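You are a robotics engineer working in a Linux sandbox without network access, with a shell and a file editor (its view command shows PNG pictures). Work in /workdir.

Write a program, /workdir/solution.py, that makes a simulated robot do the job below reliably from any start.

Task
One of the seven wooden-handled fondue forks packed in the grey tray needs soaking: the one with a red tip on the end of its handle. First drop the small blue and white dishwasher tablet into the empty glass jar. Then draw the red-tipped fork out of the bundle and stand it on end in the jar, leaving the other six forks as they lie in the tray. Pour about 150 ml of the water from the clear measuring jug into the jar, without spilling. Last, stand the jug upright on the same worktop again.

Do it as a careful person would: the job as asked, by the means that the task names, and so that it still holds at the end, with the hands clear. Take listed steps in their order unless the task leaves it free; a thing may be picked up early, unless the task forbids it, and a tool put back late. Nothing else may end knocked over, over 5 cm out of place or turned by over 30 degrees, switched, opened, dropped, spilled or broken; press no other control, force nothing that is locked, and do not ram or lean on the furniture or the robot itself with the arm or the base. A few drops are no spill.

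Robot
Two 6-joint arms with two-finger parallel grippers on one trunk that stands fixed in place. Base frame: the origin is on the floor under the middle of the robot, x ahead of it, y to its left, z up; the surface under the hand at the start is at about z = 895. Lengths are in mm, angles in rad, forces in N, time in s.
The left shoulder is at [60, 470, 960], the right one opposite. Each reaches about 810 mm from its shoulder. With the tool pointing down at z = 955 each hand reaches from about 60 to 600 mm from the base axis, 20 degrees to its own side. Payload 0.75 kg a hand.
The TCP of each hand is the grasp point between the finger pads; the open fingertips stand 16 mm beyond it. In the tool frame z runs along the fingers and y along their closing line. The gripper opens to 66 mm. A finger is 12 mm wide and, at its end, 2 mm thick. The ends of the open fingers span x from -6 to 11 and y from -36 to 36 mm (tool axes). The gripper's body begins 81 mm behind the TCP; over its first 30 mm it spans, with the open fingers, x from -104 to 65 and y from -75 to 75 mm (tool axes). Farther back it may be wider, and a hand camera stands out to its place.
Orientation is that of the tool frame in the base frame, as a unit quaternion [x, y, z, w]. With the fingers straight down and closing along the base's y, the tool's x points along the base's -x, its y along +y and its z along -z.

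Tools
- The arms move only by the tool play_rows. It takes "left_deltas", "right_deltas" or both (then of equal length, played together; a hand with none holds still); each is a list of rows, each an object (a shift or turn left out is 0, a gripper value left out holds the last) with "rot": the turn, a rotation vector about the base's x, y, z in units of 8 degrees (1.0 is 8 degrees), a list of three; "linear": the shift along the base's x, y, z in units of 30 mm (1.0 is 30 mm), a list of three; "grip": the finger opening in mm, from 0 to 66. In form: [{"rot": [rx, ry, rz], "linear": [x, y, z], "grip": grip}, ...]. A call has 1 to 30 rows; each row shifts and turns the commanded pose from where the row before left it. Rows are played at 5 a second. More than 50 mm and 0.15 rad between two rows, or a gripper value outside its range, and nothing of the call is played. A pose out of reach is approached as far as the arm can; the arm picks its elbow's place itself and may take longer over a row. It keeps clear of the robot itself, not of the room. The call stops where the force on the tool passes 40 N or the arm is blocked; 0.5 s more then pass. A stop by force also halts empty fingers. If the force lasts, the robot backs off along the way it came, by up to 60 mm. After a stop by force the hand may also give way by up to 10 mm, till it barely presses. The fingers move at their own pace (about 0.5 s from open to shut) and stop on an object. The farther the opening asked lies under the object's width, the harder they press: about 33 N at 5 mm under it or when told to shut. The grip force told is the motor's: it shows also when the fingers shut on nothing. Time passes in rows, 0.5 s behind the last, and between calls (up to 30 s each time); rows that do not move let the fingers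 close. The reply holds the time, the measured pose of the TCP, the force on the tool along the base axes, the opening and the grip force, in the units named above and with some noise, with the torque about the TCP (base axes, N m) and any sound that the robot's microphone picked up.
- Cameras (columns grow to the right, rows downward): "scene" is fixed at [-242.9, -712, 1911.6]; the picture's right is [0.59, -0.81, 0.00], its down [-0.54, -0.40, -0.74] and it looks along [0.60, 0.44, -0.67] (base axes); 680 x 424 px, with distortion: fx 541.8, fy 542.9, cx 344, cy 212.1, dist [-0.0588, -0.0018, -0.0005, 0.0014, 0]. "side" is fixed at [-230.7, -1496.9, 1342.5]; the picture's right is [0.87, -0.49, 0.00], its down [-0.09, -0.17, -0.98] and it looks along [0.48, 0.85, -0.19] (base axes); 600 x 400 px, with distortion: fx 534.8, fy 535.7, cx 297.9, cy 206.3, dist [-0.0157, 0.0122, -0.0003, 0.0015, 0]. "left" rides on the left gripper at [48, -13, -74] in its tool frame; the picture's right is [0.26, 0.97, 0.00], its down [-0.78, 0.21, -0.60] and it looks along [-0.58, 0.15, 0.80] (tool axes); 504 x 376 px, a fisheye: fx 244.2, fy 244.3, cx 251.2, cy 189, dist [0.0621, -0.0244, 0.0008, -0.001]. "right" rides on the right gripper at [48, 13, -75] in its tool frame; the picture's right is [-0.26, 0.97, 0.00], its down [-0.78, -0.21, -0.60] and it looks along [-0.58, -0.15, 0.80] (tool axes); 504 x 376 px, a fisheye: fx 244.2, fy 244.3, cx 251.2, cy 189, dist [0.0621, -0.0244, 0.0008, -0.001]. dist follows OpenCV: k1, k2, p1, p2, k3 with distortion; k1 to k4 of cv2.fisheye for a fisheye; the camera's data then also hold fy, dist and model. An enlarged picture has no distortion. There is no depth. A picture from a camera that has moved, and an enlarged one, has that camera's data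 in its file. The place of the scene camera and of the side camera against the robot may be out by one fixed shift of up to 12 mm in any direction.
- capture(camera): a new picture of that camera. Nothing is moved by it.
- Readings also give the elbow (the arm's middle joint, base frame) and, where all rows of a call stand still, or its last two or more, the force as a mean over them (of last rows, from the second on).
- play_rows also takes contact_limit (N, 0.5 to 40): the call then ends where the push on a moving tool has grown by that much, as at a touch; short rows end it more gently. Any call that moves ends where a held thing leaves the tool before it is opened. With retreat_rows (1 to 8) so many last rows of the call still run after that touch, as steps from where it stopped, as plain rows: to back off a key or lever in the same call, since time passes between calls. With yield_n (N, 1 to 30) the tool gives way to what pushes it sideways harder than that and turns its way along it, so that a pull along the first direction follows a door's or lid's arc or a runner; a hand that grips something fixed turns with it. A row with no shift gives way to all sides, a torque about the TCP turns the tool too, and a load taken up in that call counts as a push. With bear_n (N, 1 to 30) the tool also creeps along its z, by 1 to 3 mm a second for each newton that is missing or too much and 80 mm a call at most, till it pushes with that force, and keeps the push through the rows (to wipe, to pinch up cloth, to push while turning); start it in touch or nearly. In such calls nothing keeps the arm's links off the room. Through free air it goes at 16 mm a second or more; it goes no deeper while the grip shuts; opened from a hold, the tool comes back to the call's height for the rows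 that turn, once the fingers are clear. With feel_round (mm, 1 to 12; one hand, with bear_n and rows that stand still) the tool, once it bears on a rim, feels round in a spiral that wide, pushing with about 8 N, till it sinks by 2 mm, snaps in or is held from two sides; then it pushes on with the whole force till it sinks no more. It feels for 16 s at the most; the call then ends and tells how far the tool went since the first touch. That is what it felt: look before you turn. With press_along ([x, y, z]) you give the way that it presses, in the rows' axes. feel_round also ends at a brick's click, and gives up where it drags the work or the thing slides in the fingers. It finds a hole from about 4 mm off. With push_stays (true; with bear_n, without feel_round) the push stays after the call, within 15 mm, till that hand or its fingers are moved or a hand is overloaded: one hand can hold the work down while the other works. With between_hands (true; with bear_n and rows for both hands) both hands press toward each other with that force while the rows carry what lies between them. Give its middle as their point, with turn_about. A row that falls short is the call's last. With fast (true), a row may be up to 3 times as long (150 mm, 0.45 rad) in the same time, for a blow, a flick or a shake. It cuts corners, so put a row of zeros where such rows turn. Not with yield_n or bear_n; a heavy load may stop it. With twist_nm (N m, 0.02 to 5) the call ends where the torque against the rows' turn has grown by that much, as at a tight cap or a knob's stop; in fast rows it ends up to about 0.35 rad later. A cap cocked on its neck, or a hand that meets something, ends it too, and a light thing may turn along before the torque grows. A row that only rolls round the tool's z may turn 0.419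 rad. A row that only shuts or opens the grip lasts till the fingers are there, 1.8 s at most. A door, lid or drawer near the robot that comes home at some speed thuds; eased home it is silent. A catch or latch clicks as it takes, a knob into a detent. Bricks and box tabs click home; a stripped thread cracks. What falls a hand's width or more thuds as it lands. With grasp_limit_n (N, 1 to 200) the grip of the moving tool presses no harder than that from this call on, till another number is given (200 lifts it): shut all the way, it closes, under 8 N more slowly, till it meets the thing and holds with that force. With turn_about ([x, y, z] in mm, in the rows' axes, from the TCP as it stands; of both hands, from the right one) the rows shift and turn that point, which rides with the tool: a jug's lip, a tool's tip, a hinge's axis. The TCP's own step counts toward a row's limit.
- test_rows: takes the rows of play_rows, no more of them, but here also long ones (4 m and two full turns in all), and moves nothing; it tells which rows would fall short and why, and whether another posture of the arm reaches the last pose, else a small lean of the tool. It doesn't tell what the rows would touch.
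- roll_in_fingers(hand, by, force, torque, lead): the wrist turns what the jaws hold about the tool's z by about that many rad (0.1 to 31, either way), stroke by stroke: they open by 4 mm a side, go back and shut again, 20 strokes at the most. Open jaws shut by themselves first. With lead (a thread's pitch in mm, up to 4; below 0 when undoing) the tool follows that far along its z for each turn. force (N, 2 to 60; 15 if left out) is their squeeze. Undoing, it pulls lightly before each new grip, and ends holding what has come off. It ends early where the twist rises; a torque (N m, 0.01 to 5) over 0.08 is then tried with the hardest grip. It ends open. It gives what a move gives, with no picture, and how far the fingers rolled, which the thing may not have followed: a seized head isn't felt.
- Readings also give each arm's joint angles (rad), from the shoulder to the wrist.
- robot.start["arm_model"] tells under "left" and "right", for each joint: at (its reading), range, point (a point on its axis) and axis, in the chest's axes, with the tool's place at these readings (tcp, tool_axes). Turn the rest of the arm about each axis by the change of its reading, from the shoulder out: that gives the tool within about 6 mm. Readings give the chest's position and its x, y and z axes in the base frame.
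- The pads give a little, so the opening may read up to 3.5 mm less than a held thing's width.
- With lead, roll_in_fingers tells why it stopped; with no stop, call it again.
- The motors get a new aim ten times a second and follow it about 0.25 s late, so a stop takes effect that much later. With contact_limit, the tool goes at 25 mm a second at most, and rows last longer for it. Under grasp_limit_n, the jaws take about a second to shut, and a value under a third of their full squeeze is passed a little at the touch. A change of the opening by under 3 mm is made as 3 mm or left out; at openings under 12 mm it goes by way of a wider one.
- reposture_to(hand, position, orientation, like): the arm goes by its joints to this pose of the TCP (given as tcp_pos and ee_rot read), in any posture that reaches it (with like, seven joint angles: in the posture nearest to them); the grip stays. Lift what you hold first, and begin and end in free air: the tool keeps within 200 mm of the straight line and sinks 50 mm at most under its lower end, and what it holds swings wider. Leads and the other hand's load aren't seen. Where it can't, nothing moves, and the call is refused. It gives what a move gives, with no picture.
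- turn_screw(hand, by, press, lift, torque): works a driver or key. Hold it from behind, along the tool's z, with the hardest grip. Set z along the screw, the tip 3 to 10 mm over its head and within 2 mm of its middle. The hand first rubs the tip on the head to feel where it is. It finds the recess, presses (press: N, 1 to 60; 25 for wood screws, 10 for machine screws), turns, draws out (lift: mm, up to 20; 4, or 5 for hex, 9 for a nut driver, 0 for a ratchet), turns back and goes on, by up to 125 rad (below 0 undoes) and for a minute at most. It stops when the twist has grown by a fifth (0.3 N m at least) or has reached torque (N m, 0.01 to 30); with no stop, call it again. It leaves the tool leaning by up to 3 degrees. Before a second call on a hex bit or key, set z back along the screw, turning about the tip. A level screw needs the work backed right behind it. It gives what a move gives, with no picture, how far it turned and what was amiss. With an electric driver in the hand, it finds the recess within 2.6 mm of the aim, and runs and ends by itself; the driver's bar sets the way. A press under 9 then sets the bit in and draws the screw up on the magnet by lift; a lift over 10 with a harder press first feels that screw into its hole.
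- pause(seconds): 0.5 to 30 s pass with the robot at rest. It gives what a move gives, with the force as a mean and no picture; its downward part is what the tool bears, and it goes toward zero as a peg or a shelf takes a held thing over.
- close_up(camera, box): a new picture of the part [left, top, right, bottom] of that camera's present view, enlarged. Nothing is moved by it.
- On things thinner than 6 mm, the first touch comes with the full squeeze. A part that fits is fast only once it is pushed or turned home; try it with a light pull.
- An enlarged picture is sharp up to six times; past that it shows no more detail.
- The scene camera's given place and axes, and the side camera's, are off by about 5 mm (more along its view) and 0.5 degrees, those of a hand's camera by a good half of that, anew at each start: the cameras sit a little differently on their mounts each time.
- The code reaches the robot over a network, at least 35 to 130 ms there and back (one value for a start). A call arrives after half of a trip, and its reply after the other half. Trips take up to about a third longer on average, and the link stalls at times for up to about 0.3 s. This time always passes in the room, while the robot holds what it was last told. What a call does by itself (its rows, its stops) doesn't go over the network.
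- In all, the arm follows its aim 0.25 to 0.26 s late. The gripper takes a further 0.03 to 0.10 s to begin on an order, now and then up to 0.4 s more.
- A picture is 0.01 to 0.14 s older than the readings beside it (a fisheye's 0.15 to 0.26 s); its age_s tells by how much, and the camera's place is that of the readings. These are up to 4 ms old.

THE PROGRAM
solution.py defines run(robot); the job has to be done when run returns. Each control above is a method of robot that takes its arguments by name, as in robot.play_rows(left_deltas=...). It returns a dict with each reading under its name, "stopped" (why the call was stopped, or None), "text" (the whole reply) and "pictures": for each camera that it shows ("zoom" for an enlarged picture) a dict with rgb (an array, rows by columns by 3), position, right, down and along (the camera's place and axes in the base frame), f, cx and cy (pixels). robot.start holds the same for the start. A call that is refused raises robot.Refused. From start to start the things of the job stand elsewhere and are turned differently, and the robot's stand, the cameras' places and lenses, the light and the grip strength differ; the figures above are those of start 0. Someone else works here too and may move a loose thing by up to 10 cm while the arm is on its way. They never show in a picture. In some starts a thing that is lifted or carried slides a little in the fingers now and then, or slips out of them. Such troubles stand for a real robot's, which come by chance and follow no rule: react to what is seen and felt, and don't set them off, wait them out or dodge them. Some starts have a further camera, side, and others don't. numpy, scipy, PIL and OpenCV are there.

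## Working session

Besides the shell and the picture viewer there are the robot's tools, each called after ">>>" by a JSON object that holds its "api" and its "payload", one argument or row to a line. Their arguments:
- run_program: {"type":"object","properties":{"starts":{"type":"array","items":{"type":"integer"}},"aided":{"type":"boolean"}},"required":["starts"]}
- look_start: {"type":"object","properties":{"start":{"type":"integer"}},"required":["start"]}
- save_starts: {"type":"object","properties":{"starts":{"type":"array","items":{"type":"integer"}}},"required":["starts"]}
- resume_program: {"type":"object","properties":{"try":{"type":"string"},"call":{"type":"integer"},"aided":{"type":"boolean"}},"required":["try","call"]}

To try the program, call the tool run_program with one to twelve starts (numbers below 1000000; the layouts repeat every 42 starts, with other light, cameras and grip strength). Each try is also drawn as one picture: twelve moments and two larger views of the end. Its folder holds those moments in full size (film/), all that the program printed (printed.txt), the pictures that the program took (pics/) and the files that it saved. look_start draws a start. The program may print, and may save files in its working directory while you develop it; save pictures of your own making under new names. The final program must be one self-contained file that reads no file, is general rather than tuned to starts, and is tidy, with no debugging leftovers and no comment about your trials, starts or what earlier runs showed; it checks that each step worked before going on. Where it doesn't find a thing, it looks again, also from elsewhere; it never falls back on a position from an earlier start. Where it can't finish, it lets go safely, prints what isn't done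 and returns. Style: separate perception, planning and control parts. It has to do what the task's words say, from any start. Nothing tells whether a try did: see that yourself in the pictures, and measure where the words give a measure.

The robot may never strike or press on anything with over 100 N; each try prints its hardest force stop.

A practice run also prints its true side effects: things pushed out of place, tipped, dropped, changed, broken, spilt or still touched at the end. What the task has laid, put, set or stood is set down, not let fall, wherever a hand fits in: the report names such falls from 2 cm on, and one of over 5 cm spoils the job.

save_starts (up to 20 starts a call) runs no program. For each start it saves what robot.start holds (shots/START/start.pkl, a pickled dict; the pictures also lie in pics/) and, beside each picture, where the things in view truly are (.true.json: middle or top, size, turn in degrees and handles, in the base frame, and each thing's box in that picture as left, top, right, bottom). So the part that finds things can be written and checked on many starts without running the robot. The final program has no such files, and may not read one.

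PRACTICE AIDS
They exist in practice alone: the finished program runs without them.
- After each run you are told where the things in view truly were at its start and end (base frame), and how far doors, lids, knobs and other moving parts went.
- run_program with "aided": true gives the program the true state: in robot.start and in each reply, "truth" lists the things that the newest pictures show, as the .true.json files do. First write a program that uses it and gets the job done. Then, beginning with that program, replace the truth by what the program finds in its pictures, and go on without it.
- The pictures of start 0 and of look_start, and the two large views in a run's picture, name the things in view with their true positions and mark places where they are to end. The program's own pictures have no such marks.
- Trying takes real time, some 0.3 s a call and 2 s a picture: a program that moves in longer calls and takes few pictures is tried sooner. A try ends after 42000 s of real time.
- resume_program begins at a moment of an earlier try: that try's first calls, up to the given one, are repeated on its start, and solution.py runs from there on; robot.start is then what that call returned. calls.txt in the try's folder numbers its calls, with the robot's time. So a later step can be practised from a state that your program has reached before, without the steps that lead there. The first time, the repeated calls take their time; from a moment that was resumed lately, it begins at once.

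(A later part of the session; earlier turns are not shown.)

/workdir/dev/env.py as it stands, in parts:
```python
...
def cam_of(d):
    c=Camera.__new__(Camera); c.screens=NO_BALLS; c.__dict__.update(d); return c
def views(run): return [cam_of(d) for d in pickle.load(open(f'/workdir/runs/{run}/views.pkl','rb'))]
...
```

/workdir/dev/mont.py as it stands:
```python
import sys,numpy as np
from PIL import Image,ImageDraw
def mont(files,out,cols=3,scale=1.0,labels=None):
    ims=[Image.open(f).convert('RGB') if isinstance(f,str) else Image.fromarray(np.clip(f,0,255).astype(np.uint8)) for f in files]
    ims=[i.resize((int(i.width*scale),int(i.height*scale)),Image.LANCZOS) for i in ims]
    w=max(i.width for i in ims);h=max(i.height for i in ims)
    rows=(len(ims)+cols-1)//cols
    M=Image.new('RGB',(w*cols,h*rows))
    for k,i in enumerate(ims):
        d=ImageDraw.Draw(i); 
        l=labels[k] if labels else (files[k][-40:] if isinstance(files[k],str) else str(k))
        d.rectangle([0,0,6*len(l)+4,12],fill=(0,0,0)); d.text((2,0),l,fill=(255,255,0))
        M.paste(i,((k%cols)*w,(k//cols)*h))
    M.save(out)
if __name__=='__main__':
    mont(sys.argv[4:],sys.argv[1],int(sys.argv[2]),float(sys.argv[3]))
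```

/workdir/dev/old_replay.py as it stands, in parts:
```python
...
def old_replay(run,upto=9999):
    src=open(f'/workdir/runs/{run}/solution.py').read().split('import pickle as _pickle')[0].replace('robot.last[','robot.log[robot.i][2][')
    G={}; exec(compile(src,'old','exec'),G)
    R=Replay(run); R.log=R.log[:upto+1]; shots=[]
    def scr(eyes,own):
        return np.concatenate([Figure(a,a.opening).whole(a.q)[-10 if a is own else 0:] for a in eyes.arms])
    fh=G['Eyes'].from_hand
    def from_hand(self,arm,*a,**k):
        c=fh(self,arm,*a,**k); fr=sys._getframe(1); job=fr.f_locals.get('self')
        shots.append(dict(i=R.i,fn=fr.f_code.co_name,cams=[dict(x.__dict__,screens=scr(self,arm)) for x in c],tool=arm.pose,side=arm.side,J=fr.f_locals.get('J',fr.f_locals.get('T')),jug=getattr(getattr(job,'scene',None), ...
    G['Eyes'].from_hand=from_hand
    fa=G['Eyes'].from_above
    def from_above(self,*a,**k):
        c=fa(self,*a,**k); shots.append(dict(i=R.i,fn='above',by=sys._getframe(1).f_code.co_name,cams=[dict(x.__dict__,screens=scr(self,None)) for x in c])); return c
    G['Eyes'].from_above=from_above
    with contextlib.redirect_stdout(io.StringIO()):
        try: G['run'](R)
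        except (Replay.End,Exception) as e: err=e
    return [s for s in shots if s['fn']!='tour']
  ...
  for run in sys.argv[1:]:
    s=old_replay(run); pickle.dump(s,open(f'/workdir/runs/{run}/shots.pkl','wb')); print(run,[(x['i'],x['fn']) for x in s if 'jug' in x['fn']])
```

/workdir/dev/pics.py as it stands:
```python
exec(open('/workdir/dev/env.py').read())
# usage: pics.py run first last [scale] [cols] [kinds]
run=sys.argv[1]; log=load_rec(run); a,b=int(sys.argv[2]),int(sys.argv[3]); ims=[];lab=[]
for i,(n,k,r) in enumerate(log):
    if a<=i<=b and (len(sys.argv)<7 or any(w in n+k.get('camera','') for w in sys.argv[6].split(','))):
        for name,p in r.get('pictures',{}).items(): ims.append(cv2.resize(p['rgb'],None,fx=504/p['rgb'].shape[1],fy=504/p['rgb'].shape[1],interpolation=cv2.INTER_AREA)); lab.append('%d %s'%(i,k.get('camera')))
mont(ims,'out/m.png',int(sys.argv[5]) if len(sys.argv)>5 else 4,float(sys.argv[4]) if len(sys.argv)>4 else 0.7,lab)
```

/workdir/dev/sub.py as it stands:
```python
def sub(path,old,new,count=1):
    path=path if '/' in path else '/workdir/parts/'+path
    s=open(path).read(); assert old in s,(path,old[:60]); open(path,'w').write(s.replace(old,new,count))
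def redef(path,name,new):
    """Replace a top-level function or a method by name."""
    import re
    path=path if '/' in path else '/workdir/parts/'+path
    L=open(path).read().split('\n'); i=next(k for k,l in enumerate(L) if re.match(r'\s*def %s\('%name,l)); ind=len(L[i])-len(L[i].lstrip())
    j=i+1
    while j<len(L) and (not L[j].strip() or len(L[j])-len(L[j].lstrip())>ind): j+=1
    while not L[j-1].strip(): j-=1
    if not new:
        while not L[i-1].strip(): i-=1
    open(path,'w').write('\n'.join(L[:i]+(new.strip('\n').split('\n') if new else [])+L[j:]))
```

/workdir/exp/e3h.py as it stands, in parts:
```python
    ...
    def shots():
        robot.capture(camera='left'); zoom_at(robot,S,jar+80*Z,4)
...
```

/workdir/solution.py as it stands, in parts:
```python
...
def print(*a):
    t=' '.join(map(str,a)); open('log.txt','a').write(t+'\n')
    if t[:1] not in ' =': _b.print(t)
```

>>> {"api": "run_program", "payload": {
  "starts": [1050,1051,1053,1054,1057,1058,1061,1068]
}}

```text
start 1050: the program ran to its end; ended at 724 s after 370 calls; force stops 0; side effects: none; picture: runs/029_start1050/film.png
truly, at the start (base frame, mm): dishwasher tablet middle [302.0, 86.0, 902.0], turned 83.0 degrees; empty jar middle [394.0, 157.0, 957.0], turned -179.0 degrees; fondue fork middle [370.0, -170.0, 916.0], turned -90.0 degrees; empty jar top [394.0, 157.0, 901.0], turned -179.0 degrees; measuring jug middle [599.0, -163.0, 965.0], turned -165.0 degrees; right worktop top [480.0, -250.0, 895.0], turned -90.0 degrees; fondue fork middle [349.0, -170.0, 916.0], turned -90.0 degrees; fondue fork middle [391.0, -170.0, 916.0], turned -90.0 degrees; thermometer button middle [366.0, -582.0, 917.0], slid to -0.0 (shut 0.0, open 5.0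); probe thermometer middle [402.0, -681.0, 904.0], turned -160.0 degrees; kettle switch middle [603.0, -438.0, 933.0], turned to 0.0 degrees (shut 0.0, open 14.0); fork tray middle [370.0, -173.0, 910.0], turned 0.0 degrees; kettle lid middle [701.0, -385.0, 1110.0], turned to -0.0 degrees (shut 0.0, open 82.0); top utensil drawer middle [495.0, -505.0, 796.0], slid to 0.0 (shut 0.0, open 410.0); fondue fork middle [307.0, -170.0, 916.0], turned -90.0 degrees; fondue fork middle [328.0, -170.0, 916.0], turned -90.0 degrees
truly, at the end (base frame, mm): dishwasher tablet middle [386.0, 161.0, 908.0], turned -130.0 degrees; empty jar middle [394.0, 157.0, 957.0], turned -179.0 degrees; fondue fork middle [395.0, 133.0, 1011.0], turned 97.0 degrees; empty jar top [394.0, 157.0, 901.0], turned -179.0 degrees; measuring jug middle [539.0, 27.0, 965.0], turned -147.0 degrees; right worktop top [480.0, -250.0, 895.0], turned -90.0 degrees; fondue fork middle [349.0, -170.0, 916.0], turned -90.0 degrees; fondue fork middle [391.0, -170.0, 916.0], turned -90.0 degrees; thermometer button middle [366.0, -582.0, 917.0], slid to -0.0 (shut 0.0, open 5.0); probe thermometer middle [402.0, -681.0, 904.0], turned -160.0 degrees; cooker front left knob middle [280.0, -870.0, 857.0], turned to 180.0 degrees (shut 180.0, open 0.0); cooker back left knob middle [280.0, -974.0, 857.0], turned to 180.0 degrees (shut 180.0, open 0.0)
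truly, parts that move: thermometer button slides from 0 (shut) to 5 (open) mm: -0 at the start, -0 to -0 on the way, -0 at the end; kettle switch turns from 0 (shut) to 14 (open) degrees: 0 at the start, 0 to 0 on the way, 0 at the end; kettle lid turns from 0 (shut) to 82 (open) degrees: -0 at the start, -0 to -0 on the way, -0 at the end; top utensil drawer slides from 0 (shut) to 410 (open) mm: 0 at the start, 0 to 0 on the way, 0 at the end; cooker front left knob turns from 180 (shut) to 0 (open) degrees: 180 at the start, 180 to 180 on the way, 180 at the end; cooker back left knob turns from 180 (shut) to 0 (open) degrees: 180 at the start, 180 to 180 on the way, 180 at the end; tap spout turns from -25 (shut) to 55 (open) degrees: 0 at the start, 0 to 0 on the way, 0 at the end; top cutlery drawer slides from 0 (shut) to 410 (open) mm: 0 at the start, 0 to 0 on the way, 0 at the end
Done: the tablet and the fork are in the jar, with about 147 ml of water.

start 1051: the program ran to its end; ended at 450 s after 209 calls; force stops 0; side effects: measuring jug is still touched; picture: runs/029_start1051/film.png
truly, at the start (base frame, mm): dishwasher tablet middle [395.0, 9.0, 902.0], turned -46.0 degrees; empty jar middle [499.0, 21.0, 957.0], turned 119.0 degrees; fondue fork middle [370.0, -240.0, 916.0], turned -90.0 degrees; empty jar top [499.0, 21.0, 901.0], turned 119.0 degrees; measuring jug middle [636.0, -216.0, 965.0], turned -118.0 degrees; right worktop top [480.0, -350.0, 895.0], turned -90.0 degrees; fondue fork middle [349.0, -240.0, 916.0], turned -90.0 degrees; fondue fork middle [391.0, -240.0, 916.0], turned -90.0 degrees; fondue fork middle [307.0, -240.0, 916.0], turned -90.0 degrees; fondue fork middle [328.0, -240.0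, 916.0], turned -90.0 degrees; fondue fork middle [412.0, -240.0, 916.0], turned -90.0 degrees; fork tray middle [370.0, -243.0, 910.0], turned 0.0 degrees; fondue fork middle [433.0, -240.0, 916.0], turned -90.0 degrees; tap spout middle [655.0, 590.0, 1033.0], turned to 0.0 degrees (shut -25.0, open 55.0)
truly, at the end (base frame, mm): dishwasher tablet middle [505.0, 1.0, 914.0], turned 50.0 degrees; empty jar middle [499.0, 21.0, 957.0], turned 119.0 degrees; fondue fork middle [486.0, 44.0, 1010.0], turned -49.0 degrees; empty jar top [499.0, 21.0, 901.0], turned 119.0 degrees; measuring jug middle [642.0, -206.0, 1110.0], turned -106.0 degrees; right worktop top [480.0, -350.0, 895.0], turned -90.0 degrees; fondue fork middle [349.0, -240.0, 916.0], turned -90.0 degrees; fondue fork middle [391.0, -240.0, 916.0], turned -90.0 degrees; wooden block middle [710.0, -35.0, 1005.0], turned -90.0 degrees; fondue fork middle [433.0, -240.0, 916.0], turned -90.0 degrees; fondue fork middle [412.0, -240.0, 916.0], turned -90.0 degrees; kettle lid middle [700.0, -486.0, 1110.0], turned to -0.0 degrees (shut 0.0, open 82.0); kettle base plug middle [880.0, -340.0, 1030.0], turned -90.0 degrees; fork tray middle [370.0, -243.0, 910.0], turned 0.0 degrees; fondue fork middle [328.0, -240.0, 916.0], turned -90.0 degrees; kettle middle [700.0, -514.0, 1009.0], turned -90.0 degrees
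truly, parts that move: tap spout turns from -25 (shut) to 55 (open) degrees: 0 at the start, 0 to 0 on the way, 0 at the end; thermometer button slides from 0 (shut) to 5 (open) mm: -0 at the start, -0 to -0 on the way, -0 at the end; cooker front left knob turns from 180 (shut) to 0 (open) degrees: 180 at the start, 180 to 180 on the way, 180 at the end; kettle lid turns from 0 (shut) to 82 (open) degrees: -0 at the start, -0 to -0 on the way, -0 at the end; kettle switch turns from 0 (shut) to 14 (open) degrees: 0 at the start, 0 to 0 on the way, 0 at the end; top cutlery drawer slides from 0 (shut) to 410 (open) mm: 0 at the start, 0 to 0 on the way, 0 at the end; kitchen tap lever turns from 0 (shut) to 32 (open) degrees: -0 at the start, -0 to -0 on the way, -0 at the end; middle cutlery drawer slides from 0 (shut) to 410 (open) mm: 0 at the start, 0 to 0 on the way, 0 at the end
While pouring the water: the jug has swung round in the fingers.
Given up: there is no room for the jug. Not done: pouring the water.
The hands could not be cleared either: there is no room for the jug.

start 1053: the program ran to its end; ended at 608 s after 273 calls; force stops 0; side effects: none; picture: runs/029_start1053/film.png
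truly, at the start (base frame, mm): dishwasher tablet middle [297.0, 117.0, 902.0], turned -129.0 degrees; empty jar middle [477.0, 44.0, 957.0], turned -172.0 degrees; fondue fork middle [320.0, -94.0, 916.0], turned -90.0 degrees; empty jar top [477.0, 44.0, 901.0], turned -172.0 degrees; measuring jug middle [481.0, -117.0, 965.0], turned -81.0 degrees; right worktop top [430.0, -300.0, 895.0], turned -90.0 degrees; fondue fork middle [299.0, -94.0, 916.0], turned -90.0 degrees; fondue fork middle [341.0, -94.0, 916.0], turned -90.0 degrees; thermometer button middle [316.0, -632.0, 917.0], slid to -0.0 (shut 0.0, open 5.0); probe thermometer middle [352.0, -731.0, 904.0], turned -160.0 degrees; kettle switch middle [553.0, -488.0, 933.0], turned to 0.0 degrees (shut 0.0, open 14.0); kettle lid middle [651.0, -435.0, 1110.0], turned to -0.0 degrees (shut 0.0, open 82.0); tap spout middle [605.0, 640.0, 1033.0], turned to 0.0 degrees (shut -25.0, open 55.0); kettle middle [650.0, -463.0, 1009.0], turned -90.0 degrees; top utensil drawer middle [445.0, -555.0, 796.0], slid to 0.0 (shut 0.0, open 410.0); kettle base middle [650.0, -432.0, 906.0], turned -90.0 degrees
truly, at the end (base frame, mm): dishwasher tablet middle [344.0, -197.0, 912.0], turned 127.0 degrees; empty jar middle [477.0, 44.0, 957.0], turned -172.0 degrees; fondue fork middle [320.0, -94.0, 916.0], turned -90.0 degrees; empty jar top [477.0, 44.0, 901.0], turned -172.0 degrees; measuring jug middle [481.0, -117.0, 965.0], turned -81.0 degrees; right worktop top [430.0, -300.0, 895.0], turned -90.0 degrees; fondue fork middle [299.0, -94.0, 916.0], turned -90.0 degrees; fondue fork middle [341.0, -94.0, 916.0], turned -90.0 degrees; thermometer button middle [316.0, -632.0, 917.0], slid to -0.0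 (shut 0.0, open 5.0); probe thermometer middle [352.0, -731.0, 904.0], turned -160.0 degrees; cooker front left knob middle [230.0, -920.0, 857.0], turned to 180.0 degrees (shut 180.0, open 0.0)
truly, parts that move: thermometer button slides from 0 (shut) to 5 (open) mm: -0 at the start, -0 to -0 on the way, -0 at the end; kettle switch turns from 0 (shut) to 14 (open) degrees: 0 at the start, 0 to 0 on the way, 0 at the end; kettle lid turns from 0 (shut) to 82 (open) degrees: -0 at the start, -0 to -0 on the way, -0 at the end; tap spout turns from -25 (shut) to 55 (open) degrees: 0 at the start, 0 to 0 on the way, 0 at the end; top utensil drawer slides from 0 (shut) to 410 (open) mm: 0 at the start, 0 to 0 on the way, 0 at the end; cooker front left knob turns from 180 (shut) to 0 (open) degrees: 180 at the start, 180 to 180 on the way, 180 at the end; kitchen tap lever turns from 0 (shut) to 32 (open) degrees: -0 at the start, -0 to -0 on the way, -0 at the end; top cutlery drawer slides from 0 (shut) to 410 (open) mm: 0 at the start, 0 to 0 on the way, 0 at the end
While dropping the tablet into the jar: the tablet has been moved.
While dropping the tablet into the jar: the left arm was stopped: stopped in row 12 (left hand): the held thing left the tool; the commanded pose is now the measured one.
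While dropping the tablet into the jar: the tablet is out of reach.
While dropping the tablet into the jar: the tablet is out of reach.
While dropping the tablet into the jar: the tablet is out of reach.
While dropping the tablet into the jar: the tablet is out of reach.
Given up: dropping the tablet into the jar did not succeed. Not done: dropping the tablet into the jar; standing the fork in the jar; pouring the water.

start 1054: the program ran to its end; ended at 1153 s after 573 calls; force stops 1, the hardest at 40 N; side effects: measuring jug tipped; spilled 220 ml or g; empty jar was pushed out of place; something was spilt; picture: runs/029_start1054/film.png
truly, at the start (base frame, mm): dishwasher tablet middle [314.0, 191.0, 902.0], turned -151.0 degrees; empty jar middle [476.0, 150.0, 957.0], turned -113.0 degrees; fondue fork middle [320.0, 3.0, 916.0], turned -90.0 degrees; empty jar top [476.0, 150.0, 901.0], turned -113.0 degrees; measuring jug middle [501.0, 5.0, 965.0], turned 160.0 degrees; right worktop top [430.0, -300.0, 895.0], turned -90.0 degrees; fondue fork middle [299.0, 3.0, 916.0], turned -90.0 degrees; fondue fork middle [341.0, 3.0, 916.0], turned -90.0 degrees; thermometer button middle [316.0, -632.0, 917.0], slid to -0.0 (shut 0.0, open 5.0); probe thermometer middle [352.0, -731.0, 904.0], turned -160.0 degrees; kettle switch middle [553.0, -488.0, 933.0], turned to 0.0 degrees (shut 0.0, open 14.0); kettle lid middle [651.0, -435.0, 1110.0], turned to -0.0 degrees (shut 0.0, open 82.0); tap spout middle [605.0, 640.0, 1033.0], turned to 0.0 degrees (shut -25.0, open 55.0); kettle middle [650.0, -463.0, 1009.0], turned -90.0 degrees; top utensil drawer middle [445.0, -555.0, 796.0], slid to 0.0 (shut 0.0, open 410.0);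 kettle base middle [650.0, -432.0, 906.0], turned -90.0 degrees
truly, at the end (base frame, mm): dishwasher tablet middle [447.0, 62.0, 908.0], turned -45.0 degrees; empty jar middle [442.0, 75.0, 957.0], turned -96.0 degrees; fondue fork middle [462.0, 60.0, 1008.0], turned 144.0 degrees; empty jar top [442.0, 75.0, 901.0], turned -96.0 degrees; measuring jug middle [448.0, 176.0, 962.0], turned 42.0 degrees; right worktop top [430.0, -300.0, 895.0], turned -90.0 degrees; fondue fork middle [297.0, 3.0, 916.0], turned -90.0 degrees; fondue fork middle [339.0, 3.0, 916.0], turned -90.0 degrees; thermometer button middle [316.0, -632.0, 917.0], slid to -0.0 (shut 0.0, open 5.0); probe thermometer middle [352.0, -731.0, 904.0], turned -160.0 degrees; cooker front left knob middle [230.0, -920.0, 857.0], turned to 180.0 degrees (shut 180.0, open 0.0)
truly, parts that move: thermometer button slides from 0 (shut) to 5 (open) mm: -0 at the start, -0 to -0 on the way, -0 at the end; kettle switch turns from 0 (shut) to 14 (open) degrees: 0 at the start, 0 to 0 on the way, 0 at the end; kettle lid turns from 0 (shut) to 82 (open) degrees: -0 at the start, -0 to -0 on the way, -0 at the end; tap spout turns from -25 (shut) to 55 (open) degrees: 0 at the start, 0 to 0 on the way, 0 at the end; top utensil drawer slides from 0 (shut) to 410 (open) mm: 0 at the start, 0 to 0 on the way, 0 at the end; cooker front left knob turns from 180 (shut) to 0 (open) degrees: 180 at the start, 180 to 180 on the way, 180 at the end; kitchen tap lever turns from 0 (shut) to 32 (open) degrees: -0 at the start, -0 to -0 on the way, -0 at the end; top cutlery drawer slides from 0 (shut) to 410 (open) mm: 0 at the start, 0 to 0 on the way, 0 at the end
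While pouring the water: the fingers missed their hold.
While pouring the water: the fingers missed their hold.
While pouring the water: the fingers missed their hold.
While pouring the water: the fingers missed their hold.
While pouring the water: the left arm cannot reach that far.
Given up: the left arm was stopped: stopped in row 2 (left hand): the force on the tool passed its limit at 40 N (the readings are from after the stop); the commanded pose is now the measured one. Not done: pouring the water.

start 1057: the program ran to its end; ended at 715 s after 354 calls; force stops 0; side effects: none; picture: runs/029_start1057/film.png
truly, at the start (base frame, mm): dishwasher tablet middle [382.0, 114.0, 902.0], turned -156.0 degrees; empty jar middle [477.0, 105.0, 957.0], turned 13.0 degrees; fondue fork middle [370.0, -217.0, 916.0], turned -90.0 degrees; empty jar top [477.0, 105.0, 901.0], turned 13.0 degrees; measuring jug middle [616.0, -217.0, 965.0], turned -177.0 degrees; right worktop top [480.0, -350.0, 895.0], turned -90.0 degrees; fondue fork middle [349.0, -217.0, 916.0], turned -90.0 degrees; fondue fork middle [391.0, -217.0, 916.0], turned -90.0 degrees; thermometer button middle [366.0, -682.0, 917.0], slid to -0.0 (shut 0.0, open 5.0); probe thermometer middle [402.0, -781.0, 904.0], turned -160.0 degrees; fork tray middle [370.0, -220.0, 910.0], turned 0.0 degrees; fondue fork middle [307.0, -217.0, 916.0], turned -90.0 degrees; fondue fork middle [328.0, -217.0, 916.0], turned -90.0 degrees; kettle switch middle [603.0, -538.0, 933.0], turned to 0.0 degrees (shut 0.0, open 14.0); tap spout middle [655.0, 590.0, 1033.0], turned to 0.0 degrees (shut -25.0, open 55.0); fondue fork middle [412.0, -217.0, 916.0], turned -90.0 degrees
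truly, at the end (base frame, mm): dishwasher tablet middle [491.0, 109.0, 908.0], turned -33.0 degrees; empty jar middle [477.0, 105.0, 957.0], turned 13.0 degrees; fondue fork middle [486.0, 83.0, 1011.0], turned 117.0 degrees; empty jar top [477.0, 105.0, 901.0], turned 13.0 degrees; measuring jug middle [383.0, 17.0, 965.0], turned -97.0 degrees; right worktop top [480.0, -350.0, 895.0], turned -90.0 degrees; fondue fork middle [349.0, -217.0, 916.0], turned -90.0 degrees; fondue fork middle [391.0, -217.0, 916.0], turned -90.0 degrees; thermometer button middle [366.0, -682.0, 917.0], slid to -0.0 (shut 0.0, open 5.0); probe thermometer middle [402.0, -781.0, 904.0], turned -160.0 degrees; cooker front left knob middle [280.0, -970.0, 857.0], turned to 180.0 degrees (shut 180.0, open 0.0)
truly, parts that move: thermometer button slides from 0 (shut) to 5 (open) mm: -0 at the start, -0 to -0 on the way, -0 at the end; kettle switch turns from 0 (shut) to 14 (open) degrees: 0 at the start, 0 to 0 on the way, 0 at the end; tap spout turns from -25 (shut) to 55 (open) degrees: 0 at the start, 0 to 0 on the way, 0 at the end; cooker front left knob turns from 180 (shut) to 0 (open) degrees: 180 at the start, 180 to 180 on the way, 180 at the end; kettle lid turns from 0 (shut) to 82 (open) degrees: -0 at the start, -0 to -0 on the way, -0 at the end; top cutlery drawer slides from 0 (shut) to 410 (open) mm: 0 at the start, 0 to 0 on the way, 0 at the end; compost bucket handle turns from 0 (shut) to 170 (open) degrees: -0 at the start, -0 to -0 on the way, -0 at the end; kitchen tap lever turns from 0 (shut) to 32 (open) degrees: -0 at the start, -0 to -0 on the way, -0 at the end
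Done: the tablet and the fork are in the jar, with about 144 ml of water.

start 1058: the program ran to its end; ended at 702 s after 387 calls; force stops 1, the hardest at 40 N; side effects: none; picture: runs/029_start1058/film.png
truly, at the start (base frame, mm): dishwasher tablet middle [363.0, 249.0, 902.0], turned 165.0 degrees; empty jar middle [517.0, 230.0, 957.0], turned 3.0 degrees; fondue fork middle [370.0, 79.0, 916.0], turned -90.0 degrees; empty jar top [517.0, 230.0, 901.0], turned 3.0 degrees; measuring jug middle [532.0, 67.0, 965.0], turned 79.0 degrees; right worktop top [480.0, -250.0, 895.0], turned -90.0 degrees; fondue fork middle [349.0, 79.0, 916.0], turned -90.0 degrees; fondue fork middle [391.0, 79.0, 916.0], turned -90.0 degrees; thermometer button middle [366.0, -582.0, 917.0], slid to -0.0 (shut 0.0, open 5.0); probe thermometer middle [402.0, -681.0, 904.0], turned -160.0 degrees; kettle switch middle [603.0, -438.0, 933.0], turned to 0.0 degrees (shut 0.0, open 14.0); kettle lid middle [701.0, -385.0, 1110.0], turned to -0.0 degrees (shut 0.0, open 82.0); top utensil drawer middle [495.0, -505.0, 796.0], slid to 0.0 (shut 0.0, open 410.0); fondue fork middle [307.0, 79.0, 916.0], turned -90.0 degrees; fondue fork middle [328.0, 79.0, 916.0], turned -90.0 degrees; fondue fork middle [412.0, 79.0, 916.0], turned -90.0 degrees
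truly, at the end (base frame, mm): dishwasher tablet middle [513.0, 221.0, 914.0], turned 153.0 degrees; empty jar middle [517.0, 230.0, 957.0], turned 3.0 degrees; fondue fork middle [529.0, 252.0, 1008.0], turned -119.0 degrees; empty jar top [517.0, 230.0, 901.0], turned 3.0 degrees; measuring jug middle [533.0, 68.0, 965.0], turned 82.0 degrees; right worktop top [480.0, -250.0, 895.0], turned -90.0 degrees; fondue fork middle [349.0, 79.0, 916.0], turned -90.0 degrees; fondue fork middle [391.0, 79.0, 916.0], turned -90.0 degrees; thermometer button middle [366.0, -582.0, 917.0], slid to -0.0 (shut 0.0, open 5.0); probe thermometer middle [402.0, -681.0, 904.0], turned -160.0 degrees; cooker front left knob middle [280.0, -870.0, 857.0], turned to 180.0 degrees (shut 180.0, open 0.0); cooker back left knob middle [280.0, -974.0, 857.0], turned to 180.0 degrees (shut 180.0, open 0.0)
truly, parts that move: thermometer button slides from 0 (shut) to 5 (open) mm: -0 at the start, -0 to -0 on the way, -0 at the end; kettle switch turns from 0 (shut) to 14 (open) degrees: 0 at the start, 0 to 0 on the way, 0 at the end; kettle lid turns from 0 (shut) to 82 (open) degrees: -0 at the start, -0 to -0 on the way, -0 at the end; top utensil drawer slides from 0 (shut) to 410 (open) mm: 0 at the start, 0 to 0 on the way, 0 at the end; cooker front left knob turns from 180 (shut) to 0 (open) degrees: 180 at the start, 180 to 180 on the way, 180 at the end; cooker back left knob turns from 180 (shut) to 0 (open) degrees: 180 at the start, 180 to 180 on the way, 180 at the end; tap spout turns from -25 (shut) to 55 (open) degrees: 0 at the start, 0 to 0 on the way, 0 at the end; top cutlery drawer slides from 0 (shut) to 410 (open) mm: 0 at the start, 0 to 0 on the way, 0 at the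 end
While pouring the water: the left arm was stopped: stopped in row 6 (left hand): the force on the tool passed its limit at 40 N (the readings are from after the stop); the commanded pose is now the measured one.
Done: the tablet and the fork are in the jar, with about 138 ml of water.

start 1061: the program ran to its end; ended at 1041 s after 576 calls; force stops 1, the hardest at 40 N; side effects: none; picture: runs/029_start1061/film.png
truly, at the start (base frame, mm): dishwasher tablet middle [324.0, 101.0, 902.0], turned 44.0 degrees; empty jar middle [470.0, 121.0, 957.0], turned 159.0 degrees; fondue fork middle [320.0, -123.0, 916.0], turned -90.0 degrees; empty jar top [470.0, 121.0, 901.0], turned 159.0 degrees; measuring jug middle [476.0, -128.0, 965.0], turned -95.0 degrees; right worktop top [430.0, -200.0, 895.0], turned -90.0 degrees; fondue fork middle [299.0, -123.0, 916.0], turned -90.0 degrees; fondue fork middle [341.0, -123.0, 916.0], turned -90.0 degrees; thermometer button middle [316.0, -532.0, 917.0], slid to -0.0 (shut 0.0, open 5.0); probe thermometer middle [352.0, -631.0, 904.0], turned -160.0 degrees; kettle switch middle [553.0, -388.0, 933.0], turned to 0.0 degrees (shut 0.0, open 14.0); kettle lid middle [651.0, -335.0, 1110.0], turned to -0.0 degrees (shut 0.0, open 82.0); top utensil drawer middle [445.0, -455.0, 796.0], slid to 0.0 (shut 0.0, open 410.0); kettle middle [650.0, -363.0, 1009.0], turned -90.0 degrees; tap spout middle [605.0, 740.0, 1033.0], turned to 0.0 degrees (shut -25.0, open 55.0); fork tray middle [320.0, -126.0, 910.0], turned 0.0 degrees
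truly, at the end (base frame, mm): dishwasher tablet middle [466.0, 127.0, 908.0], turned 6.0 degrees; empty jar middle [470.0, 121.0, 957.0], turned 159.0 degrees; fondue fork middle [493.0, 128.0, 1011.0], turned -163.0 degrees; empty jar top [470.0, 121.0, 901.0], turned 159.0 degrees; measuring jug middle [457.0, -88.0, 965.0], turned -16.0 degrees; right worktop top [430.0, -200.0, 895.0], turned -90.0 degrees; fondue fork middle [298.0, -123.0, 916.0], turned -90.0 degrees; fondue fork middle [341.0, -123.0, 916.0], turned -90.0 degrees; thermometer button middle [316.0, -532.0, 917.0], slid to -0.0 (shut 0.0, open 5.0); probe thermometer middle [352.0, -631.0, 904.0], turned -160.0 degrees; cooker front left knob middle [230.0, -820.0, 857.0], turned to 180.0 degrees (shut 180.0, open 0.0); cooker back left knob middle [230.0, -924.0, 857.0], turned to 180.0 degrees (shut 180.0, open 0.0)
truly, parts that move: thermometer button slides from 0 (shut) to 5 (open) mm: -0 at the start, -0 to -0 on the way, -0 at the end; kettle switch turns from 0 (shut) to 14 (open) degrees: 0 at the start, 0 to 0 on the way, 0 at the end; kettle lid turns from 0 (shut) to 82 (open) degrees: -0 at the start, -0 to -0 on the way, -0 at the end; top utensil drawer slides from 0 (shut) to 410 (open) mm: 0 at the start, 0 to 0 on the way, 0 at the end; tap spout turns from -25 (shut) to 55 (open) degrees: 0 at the start, 0 to 0 on the way, 0 at the end; cooker front left knob turns from 180 (shut) to 0 (open) degrees: 180 at the start, 180 to 180 on the way, 180 at the end; cooker back left knob turns from 180 (shut) to 0 (open) degrees: 180 at the start, 180 to 180 on the way, 180 at the end; top cutlery drawer slides from 0 (shut) to 410 (open) mm: 0 at the start, 0 to 0 on the way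, 0 at the end
While pouring the water: the left arm was stopped: stopped in row 18 (left hand): the force on the tool passed its limit at 40 N (the readings are from after the stop); the commanded pose is now the measured one.
While pouring the water: the jar has been moved.
Done: the tablet and the fork are in the jar, with about 139 ml of water.

start 1068: the program ran to its end; ended at 687 s after 305 calls; force stops 0; side effects: none; picture: runs/029_start1068/film.png
truly, at the start (base frame, mm): dishwasher tablet middle [294.0, 137.0, 902.0], turned -94.0 degrees; empty jar middle [509.0, 155.0, 957.0], turned 59.0 degrees; fondue fork middle [406.0, -127.0, 916.0], turned -90.0 degrees; empty jar top [509.0, 155.0, 901.0], turned 59.0 degrees; measuring jug middle [639.0, -154.0, 965.0], turned -4.0 degrees; right worktop top [480.0, -300.0, 895.0], turned -90.0 degrees; fondue fork middle [385.0, -127.0, 916.0], turned -90.0 degrees; fondue fork middle [427.0, -127.0, 916.0], turned -90.0 degrees; thermometer button middle [366.0, -632.0, 917.0], slid to -0.0 (shut 0.0, open 5.0); probe thermometer middle [402.0, -731.0, 904.0], turned -160.0 degrees; kettle switch middle [603.0, -488.0, 933.0], turned to 0.0 degrees (shut 0.0, open 14.0); kettle lid middle [701.0, -435.0, 1110.0], turned to -0.0 degrees (shut 0.0, open 82.0); tap spout middle [655.0, 640.0, 1033.0], turned to 0.0 degrees (shut -25.0, open 55.0); top utensil drawer middle [495.0, -555.0, 796.0], slid to 0.0 (shut 0.0, open 410.0); kettle middle [700.0, -463.0, 1009.0], turned -90.0 degrees; fork tray middle [406.0, -130.0, 910.0], turned 0.0 degrees
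truly, at the end (base frame, mm): dishwasher tablet middle [508.0, 147.0, 914.0], turned -60.0 degrees; empty jar middle [509.0, 155.0, 957.0], turned 59.0 degrees; fondue fork middle [406.0, -127.0, 916.0], turned -90.0 degrees; empty jar top [509.0, 155.0, 901.0], turned 59.0 degrees; measuring jug middle [639.0, -154.0, 965.0], turned -4.0 degrees; right worktop top [480.0, -300.0, 895.0], turned -90.0 degrees; fondue fork middle [385.0, -127.0, 916.0], turned -90.0 degrees; fondue fork middle [427.0, -127.0, 916.0], turned -90.0 degrees; thermometer button middle [366.0, -632.0, 917.0], slid to -0.0 (shut 0.0, open 5.0); probe thermometer middle [402.0, -731.0, 904.0], turned -160.0 degrees; cooker front left knob middle [280.0, -920.0, 857.0], turned to 180.0 degrees (shut 180.0, open 0.0)
truly, parts that move: thermometer button slides from 0 (shut) to 5 (open) mm: -0 at the start, -0 to -0 on the way, -0 at the end; kettle switch turns from 0 (shut) to 14 (open) degrees: 0 at the start, 0 to 0 on the way, 0 at the end; kettle lid turns from 0 (shut) to 82 (open) degrees: -0 at the start, -0 to -0 on the way, -0 at the end; tap spout turns from -25 (shut) to 55 (open) degrees: 0 at the start, 0 to 0 on the way, 0 at the end; top utensil drawer slides from 0 (shut) to 410 (open) mm: 0 at the start, 0 to 0 on the way, 0 at the end; cooker front left knob turns from 180 (shut) to 0 (open) degrees: 180 at the start, 180 to 180 on the way, 180 at the end; top cutlery drawer slides from 0 (shut) to 410 (open) mm: 0 at the start, 0 to 0 on the way, 0 at the end; compost bucket handle turns from 0 (shut) to 170 (open) degrees: -0 at the start, -0 to -0 on the way, -0 at the end
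While standing the fork in the jar: the right arm finds no free way.
While standing the fork in the jar: the right arm finds no free way.
While standing the fork in the jar: the right arm finds no free way.
While standing the fork in the jar: the right arm finds no free way.
While standing the fork in the jar: the right arm finds no free way.
While standing the fork in the jar: the right arm finds no free way.
Given up: standing the fork in the jar did not succeed. Not done: standing the fork in the jar; pouring the water.
```

```bash
cd /workdir; for s in 1051 1054; do echo "#### $s"; grep -v "shares\|votes\|levels" runs/029_start$s/log.txt | sed -n '/fill_jar/,$p' | cut -c1-150; done
```

```text
#### 1051
== fill_jar [180]
   restage right [-25. -39. 128.] [ 476. -419.] 160
      refind [(1.22, [-0.4, -0.4])]
      refind [(1.16, [-0.5, -0.4])]
      opening [7.2, 4.3, 4.3]
      held 0.98 99 [-98  38  43  28  23  55] tilt 35.8
While pouring the water: the jug has swung round in the fingers.
   at [204]
Given up: there is no room for the jug. Not done: pouring the water.
The hands could not be cleared either: there is no room for the jug.
#### 1054
== fill_jar [192]
   restage left [ 31.  34. 128.] [330. 191.] -160
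      refind [(1.53, [-0.2, 0.1])]
      refind [(1.52, [-0.8, 0.4])]
      opening [5.6, 5.5, 5.5]
      held 1.29 1 [-5 -2  4 -2  3 -3] tilt 2.2
   put down [330. 191.] 1.9
   found [None, [667.0, 20.0], [476.0, 149.0], [333.0, 190.0]] 101 in jar True True water 239
== fill_jar [269]
   pour left [-88.  -8.  78.] 15
      refind [(1.3, [-1.4, 0.4])]
      refind [(1.03, [-2.2, 0.0]), (1.02, [1.5, -0.6])]
      missed 0.0
While pouring the water: the fingers missed their hold.
   at [291]
   found [None, [667.0, 20.0], [476.0, 149.0], [347.0, 190.0]] 90 in jar True True water 239
== fill_jar [329]
   pour left [-88.  -8.  78.] 15
      refind [(1.35, [-1.5, 0.3])]
      refind [(1.09, [-2.1, 0.4]), (1.08, [1.0, 0.0])]
      missed 0.0
While pouring the water: the fingers missed their hold.
   at [350]
   found [None, [667.0, 20.0], [476.0, 149.0], [362.0, 190.0]] 80 in jar True True water 239
== fill_jar [388]
   pour left [-88.  -8.  78.] 15
      refind [(1.25, [2.7, 0.3])]
      refind [(0.98, [-2.2, 1.1]), (0.98, [-2.3, 1.1])]
      missed 0.0
While pouring the water: the fingers missed their hold.
   at [409]
   found [None, [666.0, 19.0], [476.0, 149.0], [377.0, 185.0]] 76 in jar True True water 239
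== fill_jar [447]
   pour left [-88.  -8.  78.] 15
      refind [(1.29, [2.3, -0.1])]
      refind [(1.02, [1.2, 0.8]), (0.88, [-2.5, 1.0])]
      missed 0.0
While pouring the water: the fingers missed their hold.
   at [468]
   found [None, [667.0, 20.0], [476.0, 149.0], [392.0, 181.0]] -142 in jar True True water 239
== fill_jar [506]
   pour left [-86.   8.  78.] 285
      refind [(0.99, [-2.9, 0.7]), (0.98, [-2.9, 0.7])]
      refind [(1.02, [-2.5, 1.0]), (0.96, [2.1, -0.4])]
      opening [7.4, 7.2, 7.2]
      held 1.1 1 [-3 -5 -1 -1  0 -2] tilt 4.6
      refind [(1.22, [0.3, -0.4])]
      held 1.23 1 [-2  2 -7 -1  2  1] tilt 1.4
      held 1.01 99 [  3  44  -7  50   2 -24] tilt 50.2
While pouring the water: the left arm cannot reach that far.
   at [547]
Given up: the left arm was stopped: stopped in row 2 (left hand): the force on the tool passed its limit at 40 N (the readings are from after the stop
   put down [330. 191.] 31.3
```

View /workdir/runs/029_start1054/film.png

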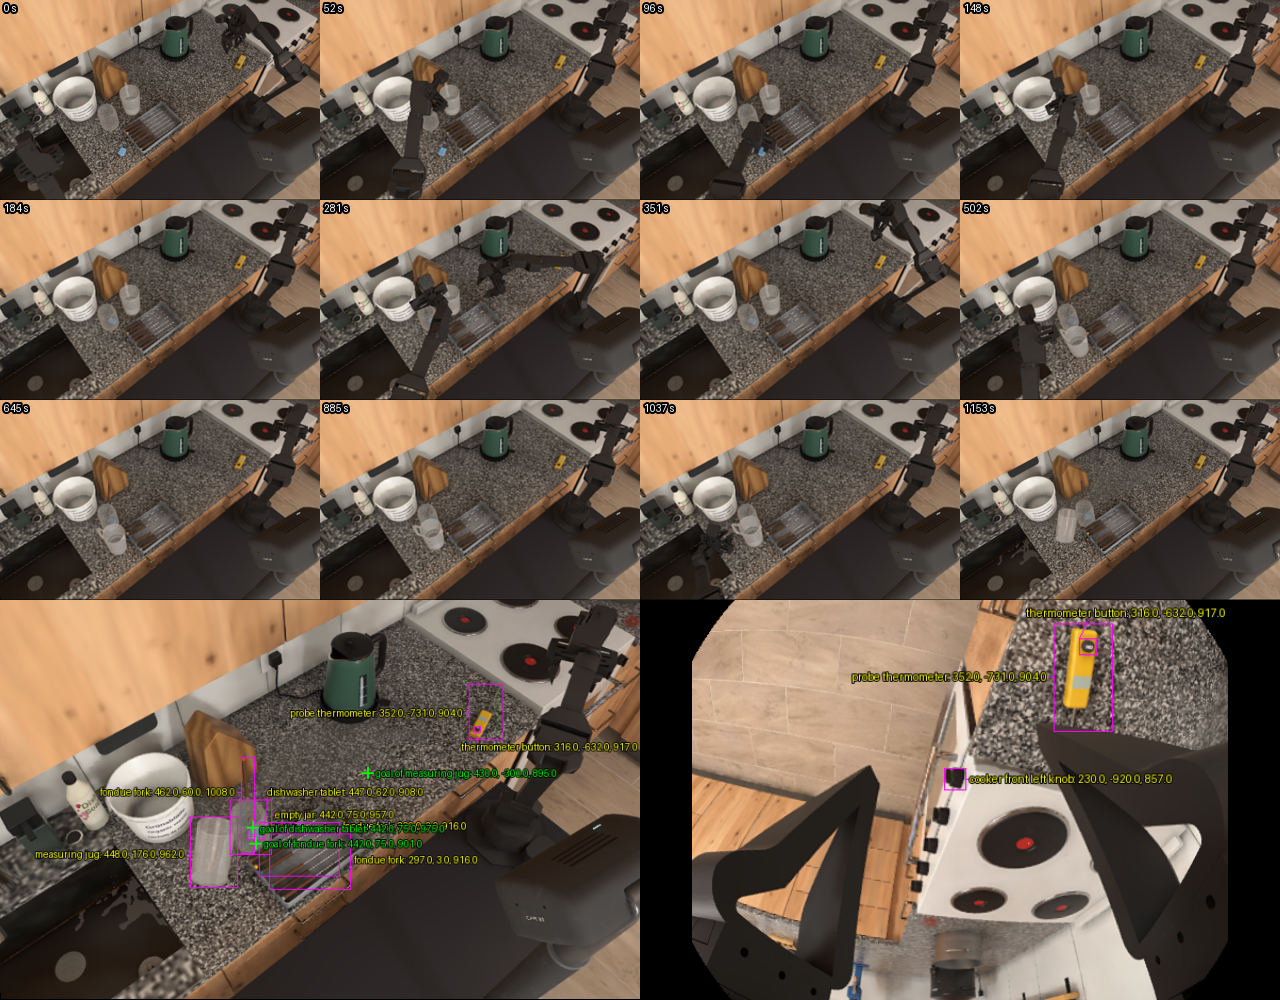

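```bash
cd /workdir; export OMP_NUM_THREADS=1; cp runs/029_start1054/solution.py /tmp/sol029.py; python3 - <<'E'
s=open('dev/old_replay.py').read()
s=s.replace("    with contextlib.redirect_stdout","""    ti=G['Job'].take_in
    def take_in(self,c): shots.append(dict(i=R.i,fn='take_in',cams=[dict(x.__dict__,rgb=x.rgb.clip(0,255).astype(np.uint8)) for x in c])); return ti(self,c)
    G['Job'].take_in=take_in
    with contextlib.redirect_stdout""")
s=s.replace("worker=fr","load=(lambda l:l and dict(grasp=l.grasp,first=getattr(l,'first_grasp',None),tool=l.arm.pose))(getattr(job,'load',None)),worker=fr")
s=s.replace("print(run,[(x['i'],x['fn']) for x in s if 'jug' in x['fn']])","print(run,[x['i'] for x in s if x['fn']=='take_in'],[x['i'] for x in s if x['fn']=='look_at_jug'])")
s=s.replace("G={}; exec","G={'print':lambda *a:None}; exec")
open('dev/old_replay.py','w').write(s)
exec(open('dev/sub.py').read())
sub('dev/env.py','c.__dict__.update(d);','c.__dict__.update(d); c.rgb=c.rgb.astype(np.float32);')
E
(python3 dev/old_replay.py 029_start1054 029_start1051 029_start1053 029_start1068 > /tmp/a.txt 2>&1 &  python3 dev/old_replay.py 029_start1058 029_start1061 029_start1050 029_start1057 > /tmp/b.txt 2>&1; wait); cat /tmp/a.txt /tmp/b.txt; python3 dev/pics.py 029_start1054 528 573 0.75 4 close_up
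```

```text
Still running in the background as job /tmp/bash_jobs.1000/21486351a4d7 (pid 6869).
```

View /workdir/out/m.png

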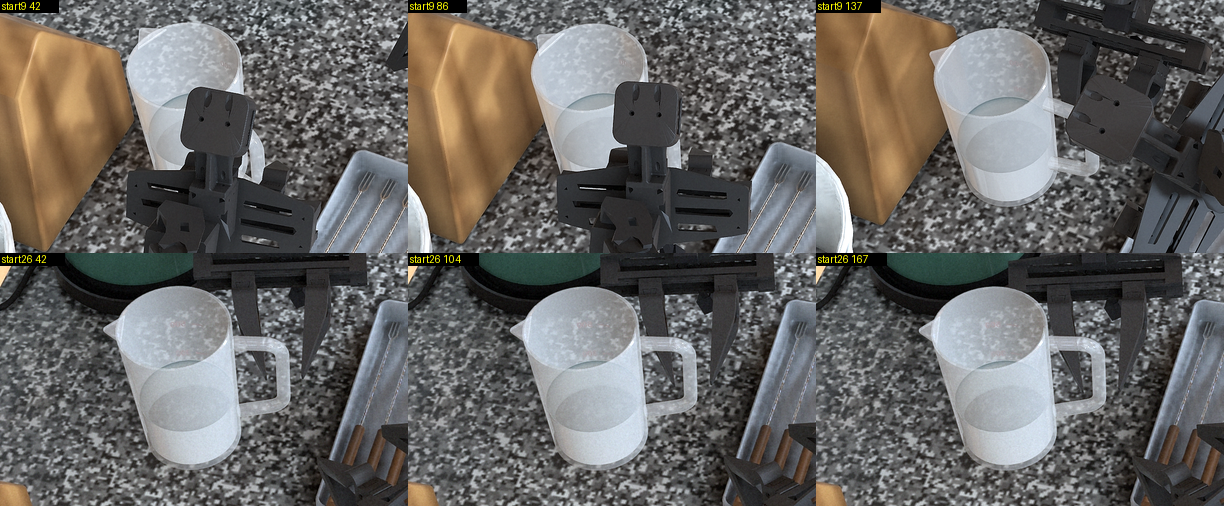

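```bash
cat /tmp/bash_jobs.1000/21486351a4d7/stdout /tmp/bash_jobs.1000/21486351a4d7/stderr; df -h /workdir | tail -1
```

```text
029_start1054 [26, 99, 191, 268, 328, 387, 446, 505] [214, 528, 540, 545]
029_start1051 [22, 92, 179] [202]
029_start1053 [26, 68, 127, 163, 199, 235, 271] []
029_start1068 [26, 99, 133, 167, 201, 235, 269, 303] []
bash: line 178:  6875 Killed                     python3 dev/old_replay.py 029_start1058 029_start1061 029_start1050 029_start1057 > /tmp/b.txt 2>&1
/dev/vda        252G  7.4G   74G  10% /
```

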